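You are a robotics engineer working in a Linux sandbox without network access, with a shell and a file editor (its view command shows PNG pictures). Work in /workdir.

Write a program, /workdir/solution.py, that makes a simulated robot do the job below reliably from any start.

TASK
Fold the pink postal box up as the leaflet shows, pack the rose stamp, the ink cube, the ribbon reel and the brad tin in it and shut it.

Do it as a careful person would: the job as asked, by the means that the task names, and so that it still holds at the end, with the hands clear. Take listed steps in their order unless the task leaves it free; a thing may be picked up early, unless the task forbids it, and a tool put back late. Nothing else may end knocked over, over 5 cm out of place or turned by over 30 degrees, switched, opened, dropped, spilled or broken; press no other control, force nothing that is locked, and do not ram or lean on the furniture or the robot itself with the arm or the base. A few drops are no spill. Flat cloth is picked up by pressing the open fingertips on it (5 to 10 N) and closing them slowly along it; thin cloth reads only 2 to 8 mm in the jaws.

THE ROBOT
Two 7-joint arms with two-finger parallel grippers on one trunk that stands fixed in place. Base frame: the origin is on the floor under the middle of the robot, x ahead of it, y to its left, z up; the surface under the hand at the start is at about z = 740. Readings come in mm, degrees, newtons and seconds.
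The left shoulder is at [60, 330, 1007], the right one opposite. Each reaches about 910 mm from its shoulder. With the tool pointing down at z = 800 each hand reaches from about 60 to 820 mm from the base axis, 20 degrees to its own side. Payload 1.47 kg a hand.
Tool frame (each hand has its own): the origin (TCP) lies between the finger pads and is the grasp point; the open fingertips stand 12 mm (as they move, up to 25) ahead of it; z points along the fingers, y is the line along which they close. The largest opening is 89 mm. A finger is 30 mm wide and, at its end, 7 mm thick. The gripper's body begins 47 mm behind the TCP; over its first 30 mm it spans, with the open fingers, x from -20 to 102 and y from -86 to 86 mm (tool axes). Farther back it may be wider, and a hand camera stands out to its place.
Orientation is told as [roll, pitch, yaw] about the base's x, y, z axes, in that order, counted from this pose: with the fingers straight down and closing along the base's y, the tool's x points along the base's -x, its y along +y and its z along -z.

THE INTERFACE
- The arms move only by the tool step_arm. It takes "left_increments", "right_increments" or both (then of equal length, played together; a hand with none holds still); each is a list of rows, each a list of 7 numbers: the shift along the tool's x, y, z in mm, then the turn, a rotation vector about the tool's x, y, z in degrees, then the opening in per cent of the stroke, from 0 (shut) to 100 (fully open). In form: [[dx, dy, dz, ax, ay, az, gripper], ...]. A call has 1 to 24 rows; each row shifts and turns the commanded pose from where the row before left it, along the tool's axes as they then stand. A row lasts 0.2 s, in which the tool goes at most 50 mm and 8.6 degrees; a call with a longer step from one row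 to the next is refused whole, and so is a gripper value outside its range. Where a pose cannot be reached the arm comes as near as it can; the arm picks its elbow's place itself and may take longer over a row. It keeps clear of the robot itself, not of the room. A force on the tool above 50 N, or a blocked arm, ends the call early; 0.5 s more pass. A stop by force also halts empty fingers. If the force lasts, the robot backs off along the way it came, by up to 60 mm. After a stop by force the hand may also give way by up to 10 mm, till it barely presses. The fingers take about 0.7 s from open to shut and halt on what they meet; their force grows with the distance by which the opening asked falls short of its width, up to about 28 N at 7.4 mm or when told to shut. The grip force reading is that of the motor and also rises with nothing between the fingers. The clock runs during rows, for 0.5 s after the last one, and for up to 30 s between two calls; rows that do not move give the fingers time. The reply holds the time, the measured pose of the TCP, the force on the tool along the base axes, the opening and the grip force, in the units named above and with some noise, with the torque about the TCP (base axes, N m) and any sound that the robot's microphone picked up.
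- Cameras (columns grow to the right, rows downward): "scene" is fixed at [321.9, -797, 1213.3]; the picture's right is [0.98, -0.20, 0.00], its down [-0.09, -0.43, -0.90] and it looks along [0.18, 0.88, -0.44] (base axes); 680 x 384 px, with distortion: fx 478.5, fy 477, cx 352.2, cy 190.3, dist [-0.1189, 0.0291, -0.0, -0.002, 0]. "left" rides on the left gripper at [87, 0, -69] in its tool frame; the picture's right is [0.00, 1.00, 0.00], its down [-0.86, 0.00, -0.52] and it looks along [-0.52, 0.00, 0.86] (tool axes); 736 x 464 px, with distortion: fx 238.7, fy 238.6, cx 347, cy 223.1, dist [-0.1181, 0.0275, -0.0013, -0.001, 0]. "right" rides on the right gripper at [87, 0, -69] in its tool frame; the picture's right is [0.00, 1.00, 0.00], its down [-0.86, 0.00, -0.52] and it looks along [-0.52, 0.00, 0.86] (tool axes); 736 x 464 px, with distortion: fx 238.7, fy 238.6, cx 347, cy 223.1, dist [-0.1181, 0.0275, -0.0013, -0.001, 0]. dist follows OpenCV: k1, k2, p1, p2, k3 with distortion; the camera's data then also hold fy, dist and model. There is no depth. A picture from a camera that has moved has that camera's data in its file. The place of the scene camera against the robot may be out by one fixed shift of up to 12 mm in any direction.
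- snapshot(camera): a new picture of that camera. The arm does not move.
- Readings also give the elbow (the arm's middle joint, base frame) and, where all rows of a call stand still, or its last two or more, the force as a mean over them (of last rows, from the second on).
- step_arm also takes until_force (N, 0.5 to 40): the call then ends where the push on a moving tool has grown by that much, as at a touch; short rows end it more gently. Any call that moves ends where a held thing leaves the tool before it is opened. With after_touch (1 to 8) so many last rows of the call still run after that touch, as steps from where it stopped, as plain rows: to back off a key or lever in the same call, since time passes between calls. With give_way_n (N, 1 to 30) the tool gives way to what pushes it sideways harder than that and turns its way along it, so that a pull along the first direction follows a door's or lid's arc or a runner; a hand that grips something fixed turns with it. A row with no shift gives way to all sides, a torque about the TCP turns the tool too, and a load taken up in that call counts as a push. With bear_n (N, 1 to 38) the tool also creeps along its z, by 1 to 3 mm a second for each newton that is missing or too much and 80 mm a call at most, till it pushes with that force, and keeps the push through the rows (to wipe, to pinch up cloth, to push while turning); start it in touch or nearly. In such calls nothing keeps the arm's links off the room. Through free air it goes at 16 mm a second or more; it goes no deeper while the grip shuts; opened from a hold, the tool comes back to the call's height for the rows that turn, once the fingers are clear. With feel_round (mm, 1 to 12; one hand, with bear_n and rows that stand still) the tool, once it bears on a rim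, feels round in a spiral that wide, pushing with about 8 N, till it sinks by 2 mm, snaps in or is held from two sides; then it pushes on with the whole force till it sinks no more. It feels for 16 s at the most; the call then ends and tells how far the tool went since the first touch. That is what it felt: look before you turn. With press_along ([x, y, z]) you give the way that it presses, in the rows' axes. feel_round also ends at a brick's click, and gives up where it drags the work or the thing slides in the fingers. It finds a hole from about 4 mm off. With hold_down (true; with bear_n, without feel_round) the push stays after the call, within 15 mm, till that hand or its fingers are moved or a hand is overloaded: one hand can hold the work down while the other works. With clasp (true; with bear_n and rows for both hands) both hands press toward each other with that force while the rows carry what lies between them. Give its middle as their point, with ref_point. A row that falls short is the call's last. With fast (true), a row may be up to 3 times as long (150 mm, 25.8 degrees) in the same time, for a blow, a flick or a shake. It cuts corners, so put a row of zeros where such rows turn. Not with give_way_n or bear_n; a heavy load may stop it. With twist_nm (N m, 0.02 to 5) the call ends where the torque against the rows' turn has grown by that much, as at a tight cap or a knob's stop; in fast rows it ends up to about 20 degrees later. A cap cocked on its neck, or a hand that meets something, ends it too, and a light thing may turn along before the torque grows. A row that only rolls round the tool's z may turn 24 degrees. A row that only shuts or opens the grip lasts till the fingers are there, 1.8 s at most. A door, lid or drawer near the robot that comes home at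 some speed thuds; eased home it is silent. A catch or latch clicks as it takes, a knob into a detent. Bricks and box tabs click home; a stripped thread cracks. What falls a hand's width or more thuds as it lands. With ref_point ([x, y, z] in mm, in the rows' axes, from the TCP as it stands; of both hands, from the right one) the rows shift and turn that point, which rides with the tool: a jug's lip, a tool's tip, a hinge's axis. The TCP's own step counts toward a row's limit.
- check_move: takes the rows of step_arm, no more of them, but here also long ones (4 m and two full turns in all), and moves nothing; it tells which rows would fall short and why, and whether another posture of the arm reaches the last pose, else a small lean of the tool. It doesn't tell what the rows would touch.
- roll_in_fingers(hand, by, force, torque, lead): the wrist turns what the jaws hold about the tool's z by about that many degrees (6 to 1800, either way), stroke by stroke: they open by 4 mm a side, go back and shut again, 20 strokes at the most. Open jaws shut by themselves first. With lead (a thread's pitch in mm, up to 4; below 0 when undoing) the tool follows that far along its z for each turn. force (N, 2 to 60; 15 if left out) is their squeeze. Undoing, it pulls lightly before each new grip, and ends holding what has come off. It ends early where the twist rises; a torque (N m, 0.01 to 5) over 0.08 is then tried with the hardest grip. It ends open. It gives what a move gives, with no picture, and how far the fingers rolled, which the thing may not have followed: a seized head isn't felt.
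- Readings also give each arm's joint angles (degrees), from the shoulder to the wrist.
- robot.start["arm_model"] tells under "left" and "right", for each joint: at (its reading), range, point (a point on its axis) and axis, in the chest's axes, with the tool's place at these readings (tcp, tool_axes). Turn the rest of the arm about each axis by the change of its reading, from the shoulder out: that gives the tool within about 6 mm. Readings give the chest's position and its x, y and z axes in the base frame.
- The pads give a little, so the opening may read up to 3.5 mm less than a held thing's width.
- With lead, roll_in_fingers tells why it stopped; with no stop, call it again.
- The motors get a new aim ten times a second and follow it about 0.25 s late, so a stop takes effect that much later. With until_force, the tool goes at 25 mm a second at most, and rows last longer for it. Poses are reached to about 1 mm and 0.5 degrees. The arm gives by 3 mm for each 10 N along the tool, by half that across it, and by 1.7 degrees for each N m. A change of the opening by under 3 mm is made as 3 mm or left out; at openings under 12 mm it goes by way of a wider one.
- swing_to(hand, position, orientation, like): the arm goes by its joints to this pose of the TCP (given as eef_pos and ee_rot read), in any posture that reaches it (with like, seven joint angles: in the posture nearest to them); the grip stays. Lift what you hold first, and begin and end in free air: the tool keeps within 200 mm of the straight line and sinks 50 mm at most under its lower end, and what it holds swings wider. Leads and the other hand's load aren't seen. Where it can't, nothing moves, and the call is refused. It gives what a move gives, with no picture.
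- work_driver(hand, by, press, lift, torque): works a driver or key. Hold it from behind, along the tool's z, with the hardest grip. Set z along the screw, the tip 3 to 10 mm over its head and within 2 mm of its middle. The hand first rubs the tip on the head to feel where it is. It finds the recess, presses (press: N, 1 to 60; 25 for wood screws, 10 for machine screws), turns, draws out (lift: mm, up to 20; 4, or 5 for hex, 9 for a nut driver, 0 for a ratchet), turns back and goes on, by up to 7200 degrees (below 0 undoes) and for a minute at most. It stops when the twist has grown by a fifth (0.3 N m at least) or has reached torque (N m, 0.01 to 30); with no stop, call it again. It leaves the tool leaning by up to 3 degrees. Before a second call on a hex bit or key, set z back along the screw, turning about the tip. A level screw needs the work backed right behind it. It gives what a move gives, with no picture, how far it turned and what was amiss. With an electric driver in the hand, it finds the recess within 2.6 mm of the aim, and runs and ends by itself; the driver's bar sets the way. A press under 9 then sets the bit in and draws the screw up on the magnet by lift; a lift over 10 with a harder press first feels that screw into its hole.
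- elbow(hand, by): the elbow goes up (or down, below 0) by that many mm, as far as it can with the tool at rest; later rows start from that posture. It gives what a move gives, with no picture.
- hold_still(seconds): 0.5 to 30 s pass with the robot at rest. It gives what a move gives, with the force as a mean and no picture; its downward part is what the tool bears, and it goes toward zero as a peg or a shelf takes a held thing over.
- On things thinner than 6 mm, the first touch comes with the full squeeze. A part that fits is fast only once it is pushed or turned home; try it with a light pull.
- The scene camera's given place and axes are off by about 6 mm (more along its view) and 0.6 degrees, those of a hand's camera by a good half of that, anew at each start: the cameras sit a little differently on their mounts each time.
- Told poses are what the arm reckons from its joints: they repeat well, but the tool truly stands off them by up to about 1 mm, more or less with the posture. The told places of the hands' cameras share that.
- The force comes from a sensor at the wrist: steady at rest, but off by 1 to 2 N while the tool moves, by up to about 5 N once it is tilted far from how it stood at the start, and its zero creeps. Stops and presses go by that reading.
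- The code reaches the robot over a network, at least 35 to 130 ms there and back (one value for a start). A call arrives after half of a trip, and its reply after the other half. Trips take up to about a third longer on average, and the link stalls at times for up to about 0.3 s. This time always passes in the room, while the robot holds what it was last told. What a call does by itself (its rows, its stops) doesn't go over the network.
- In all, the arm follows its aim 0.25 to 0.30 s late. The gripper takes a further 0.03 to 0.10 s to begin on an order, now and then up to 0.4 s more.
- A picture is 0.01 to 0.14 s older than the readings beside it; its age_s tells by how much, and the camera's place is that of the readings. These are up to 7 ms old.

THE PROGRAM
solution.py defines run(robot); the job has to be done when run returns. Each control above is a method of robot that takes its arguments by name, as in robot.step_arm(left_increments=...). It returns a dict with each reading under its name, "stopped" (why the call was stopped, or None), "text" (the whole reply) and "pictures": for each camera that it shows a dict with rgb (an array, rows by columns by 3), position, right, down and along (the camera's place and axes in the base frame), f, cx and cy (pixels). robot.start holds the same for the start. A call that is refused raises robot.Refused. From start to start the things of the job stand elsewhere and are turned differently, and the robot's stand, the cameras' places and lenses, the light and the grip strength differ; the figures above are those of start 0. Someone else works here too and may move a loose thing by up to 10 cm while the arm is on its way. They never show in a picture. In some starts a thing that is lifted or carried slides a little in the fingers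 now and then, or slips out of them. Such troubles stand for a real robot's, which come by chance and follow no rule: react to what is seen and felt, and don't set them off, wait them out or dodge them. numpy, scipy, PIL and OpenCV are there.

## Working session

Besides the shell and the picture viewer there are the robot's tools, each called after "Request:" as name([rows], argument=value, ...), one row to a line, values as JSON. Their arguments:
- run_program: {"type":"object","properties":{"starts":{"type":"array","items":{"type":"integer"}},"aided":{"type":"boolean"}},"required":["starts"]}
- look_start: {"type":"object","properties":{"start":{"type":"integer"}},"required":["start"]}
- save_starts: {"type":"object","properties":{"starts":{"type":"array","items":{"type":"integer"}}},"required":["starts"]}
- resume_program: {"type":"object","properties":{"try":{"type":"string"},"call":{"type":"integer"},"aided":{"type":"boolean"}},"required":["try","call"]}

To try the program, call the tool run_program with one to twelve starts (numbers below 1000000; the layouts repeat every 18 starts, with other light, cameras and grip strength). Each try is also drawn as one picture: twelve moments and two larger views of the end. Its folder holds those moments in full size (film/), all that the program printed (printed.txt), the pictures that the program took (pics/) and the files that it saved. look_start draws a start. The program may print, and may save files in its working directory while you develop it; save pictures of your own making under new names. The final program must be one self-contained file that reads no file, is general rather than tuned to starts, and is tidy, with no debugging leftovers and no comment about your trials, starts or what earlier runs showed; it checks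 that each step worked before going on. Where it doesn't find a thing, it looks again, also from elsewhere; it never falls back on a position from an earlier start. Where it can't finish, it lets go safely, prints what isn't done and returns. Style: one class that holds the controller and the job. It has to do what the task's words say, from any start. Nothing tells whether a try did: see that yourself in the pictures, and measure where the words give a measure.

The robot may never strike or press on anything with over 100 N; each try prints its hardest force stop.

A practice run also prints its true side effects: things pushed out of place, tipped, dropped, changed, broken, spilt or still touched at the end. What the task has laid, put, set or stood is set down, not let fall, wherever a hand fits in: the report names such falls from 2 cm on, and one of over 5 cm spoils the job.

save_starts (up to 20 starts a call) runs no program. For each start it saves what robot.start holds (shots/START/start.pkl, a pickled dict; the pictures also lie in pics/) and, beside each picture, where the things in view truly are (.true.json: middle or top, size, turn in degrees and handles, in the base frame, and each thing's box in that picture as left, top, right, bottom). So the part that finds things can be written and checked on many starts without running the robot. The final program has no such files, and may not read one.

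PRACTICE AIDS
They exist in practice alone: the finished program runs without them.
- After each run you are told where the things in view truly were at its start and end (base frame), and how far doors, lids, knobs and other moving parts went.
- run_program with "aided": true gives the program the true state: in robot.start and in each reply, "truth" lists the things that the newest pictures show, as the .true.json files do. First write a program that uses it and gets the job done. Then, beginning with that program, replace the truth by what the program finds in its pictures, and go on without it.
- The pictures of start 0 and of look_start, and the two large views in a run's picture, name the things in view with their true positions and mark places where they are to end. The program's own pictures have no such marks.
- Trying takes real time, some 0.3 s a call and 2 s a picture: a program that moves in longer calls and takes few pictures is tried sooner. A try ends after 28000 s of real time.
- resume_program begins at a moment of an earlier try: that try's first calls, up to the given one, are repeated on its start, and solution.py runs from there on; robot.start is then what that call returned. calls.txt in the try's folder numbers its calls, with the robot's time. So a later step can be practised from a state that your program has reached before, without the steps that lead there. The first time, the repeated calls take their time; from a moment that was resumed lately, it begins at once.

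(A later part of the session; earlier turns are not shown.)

```bash
cd /workdir && cat dev/base.py && echo ------------- && cat dev/e.py
```

```text
import numpy as np, cv2
from scipy.spatial.transform import Rotation as Rot
np.set_printoptions(suppress=True, precision=1, linewidth=200)
R0 = np.diag([-1.0, 1.0, -1.0])
V = lambda *a: np.array(a, float)
def rot_of(rpy):
    return Rot.from_euler('xyz', rpy, degrees=True).as_matrix() @ R0
def rpy_of(R):
    return Rot.from_matrix(R @ R0.T).as_euler('xyz', degrees=True)
def rv(axis, deg):
    return Rot.from_rotvec(np.array(axis, float) * np.radians(deg)).as_matrix()
def tipz(g):
    return float(np.interp(g, [0, 25, 50, 75, 100], [24.5, 25.3, 23.8, 19.6, 12.2]))
def cs(a):
    return np.cos(np.radians(a)), np.sin(np.radians(a))
ARM = {'left': {'axis': [[0.0, 0.0, -1.0], [0.9191, 0.3941, 0.0], [0.1286, -0.2998, -0.9453], [0.424, 0.8783, -0.2209], [-0.8705, 0.4625, 0.1681], [0.4691, 0.8831, -0.0002], [0.0004, 0.0, 1.0]], 'point': [[60.0, 330.0, 0.0], [60.0, 330.0, 0.0], [22.3, 417.8, 277.0], [69.4, 398.3, 289.6], [386.9, 249.3, 306.5], [386.9, 249.3, 306.5], [454.0, 213.6, 209.4]], 'at': [66.79, -19.04, -42.62, 114.17, -12.94, 80.34, -151.99]}, 'right': {'axis': [[0.0, 0.0, 1.0], [-0.9932, 0.1162, 0.0], [-0.0366, -0.3127, 0.9492], [-0.5571, 0.7949, 0.2404], [0.7657, 0.6037, -0.2219], [-0.6191, 0.7853, 0.0003], [-0.0003, 0.0002, -1.0]], 'point': [[60.0, -330.0, 0.0], [60.0, -330.0, 0.0], [49.3, -421.6, 278.1], [92.8, -394.3, 288.8], [380.0, -192.2, 286.0], [380.0, -192.2, 286.0], [439.7, -145.2, 189.0]], 'at': [83.33, -18.35, -49.79, 115.3, -14.25, 77.19, -141.75]}}
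class Stop(Exception): pass
class Base:
    """box frame: x away from robot side, y toward front wall, z above table"""
    def __init__(s, robot):
        s.r = robot; s.last = robot.start
        s.g = {h: round(min(100, s.last[h + '_grip_width'] / .887)) for h in ('left', 'right')}
        s.cmd = {h: s.pose(h) for h in s.g}
        s.T = {}; s.mute = []; s.rec = []; s.m = None
        s.locate()
    def pose(s, h):
        return np.array(s.last[h + '_eef_pos'], float), rot_of(s.last[h + '_ee_rot'])
    def truth(s, cam=None):
        r = s.r.snapshot(camera=cam) if cam else s.last
        for t in r.get('truth', []): s.T[t['name'].replace('pink postal box ', '')] = t
        return r
    def angles(s, cam=None):
        seen = {}
        for c in (['left', 'right', 'scene'] if cam == 'all' else [cam]):
            seen.update({t['name']: t for t in s.truth(c)['truth']})
        b = s.T['pink postal box']
        return ' '.join(f"{''.join(w[0] for w in t['name'].split()[3:]).replace('l','lid',t['name'].endswith('lid'))}={t['now']:.0f}" for _, t in sorted(seen.items()) if 'now' in t and 'postal' in t['name'] and abs(t['now']) > .6 and not any(w in t['name'] for w in s.mute)) + f" box {b['centre'][0]:.0f},{b['centre'][1]:.0f},{b['centre'][2]:.0f} {b['yaw']:.0f} t{b['tilt']}"
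    def locate(s, cam=None):
        s.truth(cam)
        if 'pink postal box' not in s.T: s.truth('scene')
        t = s.T['pink postal box']; s.frame(t['centre'], t['yaw'])
    def frame(s, c, yaw):
        if s.m is None:
            s.m = 1 if np.cos(np.radians(yaw)) < 0 else -1
            s.F, s.K = ('left', 'right')[::s.m]; s.M = np.diag([1.0, s.m, 1.0])
        s.o = np.array([c[0], c[1], 740.0]); s.B = rv([0, 0, 1], yaw - 180 * (s.m > 0)) @ s.M
    def tool(s, yaw=0, lean=(0, 0)):
        """lean: degrees that the wrist leans toward box +x, +y"""
        a = np.hypot(*lean)
        L = rv([-lean[1] / a, lean[0] / a, 0], a) if a else np.eye(3)
        return L @ rv([0, 0, 1], yaw) @ R0
    def W(s, h, p, R, g=None, ref=(0, 0, 0)):
        """world waypoint with the tip point (plus ref in tool axes) at box point p"""
        g = s.g[h] if g is None else g
        return (s.o + s.B @ (np.array(p, float) - R @ (np.array(ref) + [0, 0, tipz(g)])), s.B @ R @ s.M, g)
    def tip(s, h, ref=(0, 0, 0), cmd=False):
        p, R = s.cmd[h] if cmd else s.pose(h)
        return s.B.T @ (p + R @ s.M @ (np.array(ref) + [0, 0, tipz(s.g[h] if cmd else s.last[h + '_grip_width'] / .887)]) - s.o)
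    def force(s, h):
        return s.B.T @ np.array(s.last[h + '_wrist_force'])
    def dense(s, h, wps, step=45, turn=8):
        out = []; p0, Ra = s.cmd[h]; g0 = s.g[h]
        for p, R, g in wps:
            r = Rot.from_matrix(Ra.T @ R).as_rotvec()
            n = int(max(1, np.ceil(np.linalg.norm(p - p0) / step), np.ceil(np.degrees(np.linalg.norm(r)) / turn)))
            out += [(p0 + (p - p0) * i / n, Ra @ Rot.from_rotvec(r * i / n).as_matrix(), g) for i in range(1, n + 1)]
            p0, Ra = p, R
        return out
    def play(s, paths, step=45, turn=8, **kw):
        paths = {h: s.dense(h, w, step, turn) for h, w in paths.items()}
        n = max(map(len, paths.values()))
        paths = {h: w + [w[-1]] * (n - len(w)) for h, w in paths.items()}
        for i in range(0, n, 24):
            args = {}
            for h, w in paths.items():
                rows = []; p0, Ra = s.cmd[h]
                for p, R, g in w[i:i + 24]:
                    rows.append([float(v) for v in (*(Ra.T @ (p - p0)), *Rot.from_matrix(Ra.T @ R).as_rotvec(degrees=True), g)])
                    p0, Ra = p, R
                s.cmd[h] = (p0, Ra); s.g[h] = g
                args[h + '_increments'] = rows
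            s.last = s.r.step_arm(**args, **kw)
            if not s.last['stopped'] and 'bear_n' not in kw:
                for h in paths: s.rec.append((h, s.cmd[h], s.pose(h), s.last[h + '_wrist_force'], s.last[h + '_moment'], s.last[h + '_joint angles']))
            if s.last['stopped'] or 'bear_n' in kw:
                for h in (s.g if s.last['stopped'] else paths): s.cmd[h] = s.pose(h)
            if s.last['stopped']:
                if 'as much as was asked' not in s.last['stopped']: print('STOP', s.last['stopped']); raise Stop
                break
        for h in paths:
            e = np.linalg.norm(s.cmd[h][0] - s.pose(h)[0])
            if e > 32: print('SHORT', h, round(e), s.last['text'].split('chest axes')[-1][60:300].replace('\n', ' '))
        return s.last['stopped']
    def go(s, h, p, R, g=None, ref=(0, 0, 0), **kw):
        return s.play({h: [s.W(h, p, R, g, ref)]}, **kw)
    def path(s, h, ps, R, g=None, ref=(0, 0, 0), **kw):
        return s.play({h: [s.W(h, p, R, g, ref) for p in ps]}, **kw)
    def rel(s, h, d, g=None, **kw):
        p, R = s.cmd[h]
        return s.play({h: [(p + s.B @ np.array(d, float), R, s.g[h] if g is None else g)]}, **kw)
    def still(s, h, n=3, g=None, **kw):
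        return s.play({h: [(*s.cmd[h], s.g[h] if g is None else g)] * n}, **kw)
    def wait(s, t):
        s.last = s.r.hold_still(seconds=t)
    def sync(s, h):
        s.still(h, 2); s.cmd[h] = s.pose(h)
    def bear(s, h, n, along=(0, 0, -1)):
        s.still(h, 6, bear_n=n, hold_down=True, press_along=[float(v) for v in s.cmd[h][1].T @ s.B @ np.array(along, float)])
    def log(s, tag, h, ref=(0, 0, 0), cam=None):
        o = 'left' if h == 'right' else 'right'
        print(f"{tag} t{s.last['t']:.0f} {h[0]} tip{s.tip(h, ref)} F{s.force(h)} w{s.last[h + '_grip_width']} oF{s.force(o)} | {s.angles(cam)}")

    # ---- primitives
    def other(s, h): return 'left' if h == 'right' else 'right'
    def give(s, h, f):
        """world deflection of the tip under box-frame force f on the tool"""
        m = s.r.start['arm_model'][h] if 'arm_model' in s.r.start else ARM[h]
        R, t, J = np.eye(3), V(*s.last['chest position']), []
        p, Rt = s.pose(h); tip = p + Rt[:, 2] * 24
        for a, p, q0, q in zip(m['axis'], m['point'], m['at'], s.last[h + '_joint angles']):
            a, p = R @ a, R @ p + t
            D = rv(a, q - q0); R, t = D @ R, D @ (t - p) + p
            J.append(np.cross(a, tip - p))
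        J = np.array(J); k = V(1700, 1100, 760, 850, 420, 600, 600) * 1000
        return (J.T / k @ J + .14 * np.eye(3)) @ s.B @ f
    def loaded(s, h, w, f):
        return (w[0] - s.give(h, f), w[1], w[2])
    def bearing(s, h, f):
        return s.loaded(h, (*s.cmd[h], s.g[h]), V(*f) - s.force(h))
    def hold(s, h, xy, side, lean=40, high=70):
        R = s.tool(0, (0, lean * side))
        s.path(h, [[*xy, high], [*xy, 12]], R, 0)
        s.rel(h, [0, 0, -16], step=4, until_force=3)
        s.play({h: [s.bearing(h, (0, 0, 26))]}, step=5)
        for _ in range(2): s.play({h: [s.bearing(h, (0, 0, 30))]})
        s.log('hold', h)
    def release(s, h, up=70):
        p, R = s.pose(h)
        s.play({h: [(p + V(0, 0, 3), s.cmd[h][1], 0), (p + V(0, 0, up), s.cmd[h][1], 0)]})
    pad = False
    def panel(s, h, hinge, out, R):
        """returns tip(t, z): waypoint with the finger's face t mm outward of the hinge, its lowest corner at z"""
        out = V(*out, 0); ref = np.round(R.T @ -out) * V(15, -44.35 if s.pad else 7, 0)
        ref = ref - (ref == 0) * np.sign(R[2].round(2)) * V(15, 7, 0)
        side = R @ ref - (R @ ref @ out) * out; side[2] = 0
        return (lambda t, z: s.W(h, V(*hinge, z) + out * t + side, R, 100 * s.pad, ref)), out, ref
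    def lift(s, h, hinge, out, r, R, N=13, top=34, high=80, M=190):
        at, out, ref = s.panel(h, hinge, out, R); o = s.other(h); Z = V(0, 0, 1)
        where = lambda: ((s.tip(h, ref) - V(*hinge, 0)) @ out, s.tip(h, ref)[2])
        s.play({h: [at(r + 5, high), at(r + 5, 8), at(r + 5, 3.5), at(r + 5, 3.5)]}); f0 = s.force(h)
        for z in (-.5, -2, -3.5):
            s.play({h: [at(r + 5, z)] * 2}, step=3)
            if (s.force(h) - f0)[2] > 1: break
        z = where()[1] + .8; ft = (s.force(h) - f0)[2]
        s.play({h: [at(r + 5, z)]})
        for t in (r - 1, r - 3, r - 5, r - 7):
            s.play({h: [at(t + 2, z), s.loaded(h, at(t, z), out * 2)]})
            if (s.force(h) - f0) @ out > 1.5: break
        t = t0 = where()[0]
        s.play({h: [s.loaded(h, at(t - x, z), out * N * x) for x in (.6, 1)], o: [s.bearing(o, -out * N * x + Z * 30) for x in (.3, .45)]})
        f = s.force(h) - f0; t, zz = where()
        t -= .25 * (N - f @ out)
        def arc(a):
            c, n = cs(a); T = M * min(1, a / 18) / r
            return s.loaded(h, at(t - r + r * c, z + r * n), (out * c + Z * n) * N + (out * n - Z * c) * T)
        s.play({h: [arc(a) for a in np.linspace(0, top, int(top / 6.5) + 1)]})
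        s.brief(f' lift z{z:.1f} ft{ft:.0f} t{t0:.1f} {t:.1f} dz{zz - z:.1f} pre{f @ out:.1f},{f[2]:.1f}', h, out, ref, hinge)
        s.play({h: [at(t + 9, r * cs(top)[1] - 4), at(t + 9, 7)], o: [s.bearing(o, Z * 30)]})
        return t0 - r, z
    def brief(s, tag, h, out, ref, hinge):
        p = s.tip(h, ref) - V(*hinge, 0); f = s.force(h)
        print(f"{tag} t{s.last['t']:.0f} p{p @ out:.1f},{p[2]:.1f} F{f @ out:.1f},{f[2]:.1f} | {s.angles()}")
    def sweep(s, h, hinge, out, r, R, amax, hold, dt, z0, deep=9, r2=None):
        at, out, ref = s.panel(h, hinge, out, R); r2 = r2 or r - 13
        def P(a, push=True):
            c, n = cs(a); f = out * np.interp(a, [10, 30, 50, 90], [9, 9, 5, 4]) * push
            if a <= 90: return s.loaded(h, at(dt + r * c + 1.5 * n - np.interp(a, [30, 60], [2, 0]), max(z0, r * n - deep)), f)
            q = np.interp(a, [90, 110], [r - deep, r2]); f = (out * n - V(0, 0, c)) * np.interp(a, [90, 160], [5, 9]) * push
            return s.loaded(h, at(dt + q * c + 1.5 * n, 1.5 + q * n - 1.5 * c), f)
        s.brief(' rest', h, out, ref, hinge)
        s.play({h: [at(dt + r + 5, z0 + .5), at(dt + r, z0 + .5)] + [P(a) for a in [12, 19, 26, 34, 42, 52]]}); s.brief(' half', h, out, ref, hinge)
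        if s.force(h) @ out < 1.5:
            s.play({h: [at(r * .6, r + 10), at(r + 8, r + 10)]}); return False
        s.play({h: [P(a) for a in [64, 77, 90, *np.linspace(90, amax, int((amax - 90) / 12) + 2)[1:]]]})
        s.wait(hold); s.brief(' held', h, out, ref, hinge)
        s.play({h: [P(a, False) for a in [*np.linspace(amax, 105, 4)[1:], 98, 92, 86, 80, 70]] + [at(r * cs(70)[0] + 6, 75)]})
        return True
    def fold(s, h, hinge, out, r, R, amax, hold, M=190, r2=None, N=13):
        for k in range(3):
            s.locate(); dt, z = s.lift(h, hinge, out, r, R, M=M, N=N); s.locate(); dt = 0
            if s.sweep(h, hinge, out, r, R, amax, hold, dt, z, r2=r2): print('DONE', k, s.angles()); return
        raise Stop
    def ear(s, h, sx, sy, emax, hold, R, repush=False):
        H = V(85 * sx, 78.3 * sy)
        def P(e, z=19):
            c, n = cs(e); d = V(-sx * n, sy * c); nn = V(sx * c, sy * n)
            return [*(H + d * 36 + nn * (1.5 + 15 * abs(c) + 12 * abs(n))), z]
        s.path(h, [P(-35, 80), P(-35, 27)] + [P(e, np.interp(e, [0, 60], [27, 19])) for e in np.linspace(0, emax, 11)], R, 0)
        s.wait(hold); s.log(' held', h)
        ps = [P(e) for e in np.linspace(emax, 65, 5)[1:]]
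        if repush: ps += [[sx * 120, sy * 118, 32], [sx * 122, sy * 60, 38]] + [[sx * x, sy * 60, 38] for x in (106, 99, 95, 95, 99, 103, 112)]
        s.path(h, ps + [[*ps[-1][:2], 80]], R, 0)
    def news(s):
        return ' '.join(f'{k}={s.last[k]}' for k in s.last if k not in s.r.start and 'mean' not in k and 'allow' not in k)
    def front(s, h, x=-30):
        R = s.tool(0); at, out, ref = s.panel(h, (x, 0), (0, 1), R); o = s.other(h); Z = V(0, 0, 1)
        s.play({h: [at(y, z) for y, z in [(192, 6), (183, 8), (176, 13), (167, 17), (154, 18), (143, 20)]]}); s.log(' curl', h, ref)
        def arc(a):
            c, n = cs(a); r = np.interp(a, [18, 41, 70], [63, 65, 68])
            return s.loaded(h, at(81.5 + r * c, 1.5 + r * n), (out * n - Z * c) * 3.5)
        s.play({h: [arc(a) for a in (25, 33, 42, 55, 68, 81)]}); s.log(' up', h, ref)
        R = s.tool(0, (-15, 0))
        def grip(y_in, z, gap):
            return s.W(h, [x, y_in + gap / 2, z + 4], R, gap / .887)
        def skin(phi, q):
            c, n = cs(phi)
            return 80 - q * n + 1.5 * c, 59 + q * c + 1.5 * n
        y, z = skin(75, 38)
        s.play({h: [grip(77, 72, 0), grip(62, 72, 0), grip(y + 7, z, 0)]}); s.log(' over', h, ref)
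        s.play({h: [grip(y + 7, z, g) for g in (9, 18, 27, 36, 45)]}); s.log(' open', h)
        for phi, q, yo in [(95, 33, 95), (115, 33, 92), (135, 34, 86), (155, 35, 84)]:
            y, z = skin(phi, q); s.play({h: [grip(y, z, yo - y)]}, step=6); s.log(f' roll {phi}', h)
            if s.force(h)[2] > 22: return
        s.play({h: [grip(67, 24, 16)]}, step=3); s.log(' near', h)
        s.rel(o, [0, 0, 50]); s.sync(o)
        Rk = s.tool(-90, (0, -20))
        s.path(o, [[50, -10, 90]], s.tool(-45, (0, -30)), 0); s.path(o, [[58, 40, 85], [58, 78, 70], [58, 78, 62]], Rk, 0); s.log(' k', o)
        for z, f, gap in [(58, 8, 15), (56, 16, 13), (55, 22, 11), (54, 26, 9), (54, 30, 0), (54, 36, 0)]:
            s.play({o: [s.loaded(o, s.W(o, [58, 78, z], Rk, 0), Z * f)] * 2, h: [grip(83 - max(gap, 10) + (max(gap, 10) - gap) / 2, z - 35, gap)] * 2}); s.log(f' press {f}', o); print(s.last[h + '_grip_width'], s.news())
        s.truth(h); s.truth(o)
        s.rel(o, [0, -20, 60]); s.log(' k off', h)
        s.still(h, 2, g=35); s.rel(h, [0, 0, 80])
def run(robot):
    import pickle
    b = Base(robot)
    try: job(b, robot, b.F, b.K)
    except Stop: b.log('stopped', b.F); b.log('stopped', b.K)
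    finally: pickle.dump(b.rec, open('rec.pkl', 'wb'))
-------------
def job(b, robot, F, K):
    b.mute = ['ear', 'front', 'inner', 'top']; b.pad = True
    R = lambda sx: b.tool(-270, (5 * sx, 0))
    b.play({K: [b.W(K, [-100, -250, 130], b.tool(-90), 100)], F: [b.W(F, [0, -100, 120], b.tool(0, (0, 30)), 0)]})
    b.play({K: [b.W(K, [-100, -250, 130], b.tool(a), 100) for a in (-180, -270)]}, turn=22)
    b.hold(F, (0, -160), 1, lean=32, high=100)
    for sx in (1, -1):
        b.locate(K)
        b.go(K, [90 * sx, -245, 90], R(sx))
        try: b.fold(K, (77 * sx, -240), (sx, 0), 43, R(sx), 158, 3, M=150, r2=32, N=9)
        except Stop: pass
    b.release(F, 100)
    b.go(K, [-100, -60, 130], R(-1)); b.mute += ['wing']
    b.hold(F, (0, 25), 1)
    for sx in (-1, 1):
        b.locate(K)
        if sx > 0: b.path(K, [[-80, -60, 120], [100, -60, 120]], R(sx))
        b.fold(K, (81.5 * sx, -50), (sx, 0), 51, R(sx), 146, 3, N=9)
    b.release(F, 100)
    b.log('END', K, cam='all')
```

```bash
cd /workdir && ls runs/037_start17 runs/037_start17/film pics && tail -8 runs/037_start17/calls.txt | cut -c1-250 && cat runs/037_start17/printed.txt | tail -20 | cut -c1-250 && cat dev/e_ab.py && cat dev/reach.py | head -60 && cat dev/cam.py dev/arm.py
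```

```text
pics:
a.png
blank.png
flat0.png
grip.png
leaf.png
leaf2.png
scenes0.png
scenes1.png
top.png

runs/037_start17:
calls.txt
film
film.png
pics
printed.txt
rec.pkl
solution.py

runs/037_start17/film:
00_148s.png
01_148s.png
02_157s.png
03_157s.png
04_157s.png
05_157s.png
06_165s.png
07_165s.png
08_165s.png
09_165s.png
10_165s.png
11_165s.png
81 159.3 s step_arm
82 160.5 s step_arm
83 161.9 s step_arm
84 163.2 s step_arm
85 164.6 s step_arm
86 164.7 s snapshot
87 164.8 s snapshot
88 164.9 s snapshot
    9.9 3.4 [-29.2  78.5  20.2] 
down t154 r tip[57.3 73.5 53.4] F[-1.7 -2.5 27.7] w0.0 oF[0.3 3.5 3.9] | fw=90 iw=91 ls=89 rs=92 wt=89 box 415,24,742 -171 t0
    9.6 2.5 [-29.3  78.5  16.4] heard=click, click
down t155 r tip[57.3 73.5 53.3] F[-0.9 -2.  27.1] w0.0 oF[0.4 2.8 3.5] | fw=90 iw=90 ls=89 rs=92 wt=90 box 415,24,742 -171 t0
    9.6 2.4 [-28.9  78.4  14.3] 
ask 13 t157 r tip[57.4 74.  53.2] F[-0.7 -1.2 26.5] w0.0 oF[0.  0.3 0.2] | fw=90 iw=89 ls=89 rs=91 wt=92 box 414,24,742 -171 t0
    13.4 0.1 [-29.2  78.4  20.4] 
ask 10.2 t158 r tip[57.4 74.  53.1] F[-0.6 -1.1 26.2] w0.0 oF[ 0.2  0.6 -0.1] | fw=90 iw=88 ls=90 rs=91 wt=93 box 414,24,742 -171 t0
    10.2 0.3 [-29.6  78.6  20.5] 
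ask 13.5 t159 r tip[57.4 74.  52.9] F[-0.4 -1.  26. ] w0.0 oF[-0.1 -0.1 -0.1] | fw=90 iw=87 ls=90 rs=91 wt=94 box 414,24,742 -171 t0
    13.4 0.0 [-28.9  78.1  20.5] 
ask 10.5 t160 r tip[57.4 74.  52.9] F[-0.5 -0.9 26. ] w0.0 oF[0.8 1.  0. ] | fw=90 iw=86 ls=90 rs=91 wt=94 box 414,24,742 -171 t0
    10.9 0.1 [-29.1  78.5  20.7] 
ask 0 t162 r tip[57.4 73.9 52.9] F[-0.6 -1.2 26. ] w0.0 oF[0.8 2.  0.2] | fw=90 iw=86 ls=90 rs=91 wt=94 box 414,24,742 -171 t0
    9.6 28.0 [-29.   78.9  20.6] 
 k off t163 l tip[-29.   78.1  20.7] F[ 0.2  0.3 -0.2] w9.6 oF[-0.1  0.6  0.4] | fw=90 iw=86 ls=90 rs=91 wt=94 box 414,24,742 -171 t0

 open t165 l tip[-29.1  78.3  20.5] F[-0.2  0.2  0.2] w40.3 oF[-0.   0.6  0.5] | fw=90 iw=86 ls=90 rs=91 wt=93 box 414,23,741 -171 t0

END t165 l tip[-29.1  78.3  20.5] F[-0.2  0.2  0.2] w40.3 oF[-0.   0.6  0.5] | fw=90 iw=86 ls=90 rs=91 wt=93 box 414,23,741 -171 t0
def job(b, robot, F, K):
    c = b.T['pink postal box']['centre']; amax = {439: 152, 452: 160}.get(round(c[0]), 168)
    R = b.tool(-90); R0_ = b.tool(0)
    b.play({F: [b.W(F, [0, 25, 120], b.tool(0, (0, 40)), 0)], K: [b.W(K, [-150, -40, 120], R, 0)]})
    b.hold(F, (0, 25), 1)
    for sx in (-1, 1):
        b.locate()
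        if sx > 0: b.path(K, [[-120, -100, 90], [120, -100, 90]], R)
        for k in range(3):
            b.lift(K, (81.5 * sx, -35), (sx, 0), 51, R); b.locate()
            if b.sweep(K, (81.5 * sx, -48), (sx, 0), 51, R, amax, 5): break
        else: return
        b.log('SIDE', K)
    for sx in (1, -1):
        b.locate(); b.ear(K, sx, -1, 160, 4, b.tool(0, (0, -10))); b.log('EAR', K)
    b.locate(); b.hold(K, (0, -40), -1, high=90); b.release(F, 90)
    for sx in (1, -1):
        b.locate(); b.ear(F, sx, 1, 155, 4, b.tool(0, (0, 10)), True); b.log('EAR', F)
    b.go(F, [-100, 130, 100], R0_); b.go(F, [0, 190, 80], R0_)
    b.locate(F)
    b.lift(F, (0, 136), (0, 1), 51.5, R0_, N=13, top=53, k=5.5)
    b.log('FRONT', F); b.locate()
    b.front(F)
    b.still(F, 2, g=40); b.rel(F, [0, 0, 90]); b.log('END', F, cam='all')
import json,glob,numpy as np,pickle
from scipy.spatial.transform import Rotation as Rot
def lay(k):
    T={}
    for f in glob.glob(f'/workdir/shots/{k}/pics/*.true.json'):
        j=json.load(open(f)); j=j if isinstance(j,list) else j.get('things',j.get('truth'))
        for t in j: T[t['name']]=t
    return T
if __name__=='__main__':
  P={'sideFar K':('K',(88,-50,1),(4,0)),'sideNear K':('K',(-88,-50,1),(-4,0)),'base F':('F',(0,25,3),(0,40)),'base K':('K',(0,-40,3),(0,-40)),'earFar F':('F',(105,125,20),(0,10)),'inner F':('F',(-30,195,1),(0,0)),'roll F':('F',(-30,50,70),(-15,0)),'top K':('K',(58,78,55),(0,-20)),'lid F':('F',(0,-160,3),(0,32)),'wingFar K':('K',(80,-240,1),(4,0)),'wingNear':('K',(-80,-240,1),(-4,0)),'flap K':('K',(0,-340,1),(0,0))}
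  print('  cx   cy yaw',*[n[:9].rjust(9) for n in P])
  for k in range(18):
    T=lay(k); b=T['pink postal box']; c=np.array(b['centre']); yaw=b['yaw']
    st=pickle.load(open(f'/workdir/shots/{k}/start.pkl','rb')); ch=np.array(st['chest position']); A=np.array(st['chest axes'])
    m=1 if np.cos(np.radians(yaw))<0 else -1
    B=Rot.from_euler('z',yaw-180*(m>0),degrees=True).as_matrix()@np.diag([1,m,1])
    o=[]
    for n,(h,p,l) in P.items():
        sh=ch+A.T@np.array([60,330*m*(1 if h=='F' else -1),0])
        a=np.hypot(*l); d=np.array([0,0,1.]) if not a else np.array([l[0]/a*np.sin(np.radians(a)),l[1]/a*np.sin(np.radians(a)),np.cos(np.radians(a))])
        w=np.array([c[0],c[1],740])+B@(np.array(p)+d*271)
        o.append(np.linalg.norm(w-sh))
    print(f'{k:2} {c[0]:.0f} {c[1]:4.0f} {(yaw-180*(m>0)+180)%360-180:3.0f}',*[f'{x:9.0f}' for x in o])
import numpy as np, cv2, json
def load(prefix):
    c = json.load(open(prefix + '.json')); c = {k: (np.array(v) if isinstance(v, list) else v) for k, v in c.items()}
    c['rgb'] = cv2.imread(prefix + '.png')[:, :, ::-1].copy(); return c
def K(c): return np.array([[c['f'], 0, c['cx']], [0, c.get('fy', c['f']), c['cy']], [0, 0, 1.0]])
def A(c): return np.array([c['right'], c['down'], c['along']], float)
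def ray(c, uv):
    n = cv2.undistortPointsIter(np.array(uv, float).reshape(-1, 1, 2), K(c), np.array(c['dist'], float), None, None, (3, 50, 1e-8)).reshape(-1, 2)
    d = np.c_[n, np.ones(len(n))] @ A(c)
    return d / np.linalg.norm(d, axis=1)[:, None]
def proj(c, P):
    q = (np.asarray(P, float) - c['position']) @ A(c).T
    x, y = q[..., 0] / q[..., 2], q[..., 1] / q[..., 2]
    k1, k2, p1, p2, k3 = c['dist']; r2 = x * x + y * y
    f = 1 + k1 * r2 + k2 * r2 ** 2 + k3 * r2 ** 3
    u = c['f'] * (x * f + 2 * p1 * x * y + p2 * (r2 + 2 * x * x)) + c['cx']
    v = c['fy'] * (y * f + p1 * (r2 + 2 * y * y) + 2 * p2 * x * y) + c['cy']
    bad = q[..., 2] < 1
    return np.stack([np.where(bad, -1e4, u), np.where(bad, -1e4, v)], -1)
def tri(cs, uvs):
    M = np.zeros((3, 3)); b = np.zeros(3)
    for c, uv in zip(cs, uvs):
        d = ray(c, uv)[0]; Q = np.eye(3) - np.outer(d, d); M += Q; b += Q @ c['position']
    return np.linalg.solve(M, b)
def ortho(c, o, ex, ey, w, h, res):
    u, v = np.meshgrid(np.arange(int(w / res)) * res, np.arange(int(h / res)) * res)
    P = np.array(o) + u[..., None] * np.array(ex) + v[..., None] * np.array(ey)
    m = proj(c, P).astype(np.float32)
    return cv2.remap(c['rgb'], m[..., 0], m[..., 1], cv2.INTER_CUBIC)
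import numpy as np, pickle
from scipy.spatial.transform import Rotation as Rot
M = pickle.load(open('/workdir/shots/0/start.pkl','rb'))['arm_model']
def fk(h, q):
    m = M[h]; R = np.eye(3); t = np.array([0, 0, 1007.0]); P = []; A = []
    for a, p, q0, qi in zip(m['axis'], m['point'], m['at'], q):
        a = R @ np.array(a); p = R @ np.array(p) + t
        D = Rot.from_rotvec(a * np.radians(qi - q0)).as_matrix()
        R = D @ R; t = D @ (t - p) + p; P.append(p); A.append(a)
    return R @ np.array(m['tcp']) + t, R @ np.array(m['tool_axes']).T, np.array(P), np.array(A)
```

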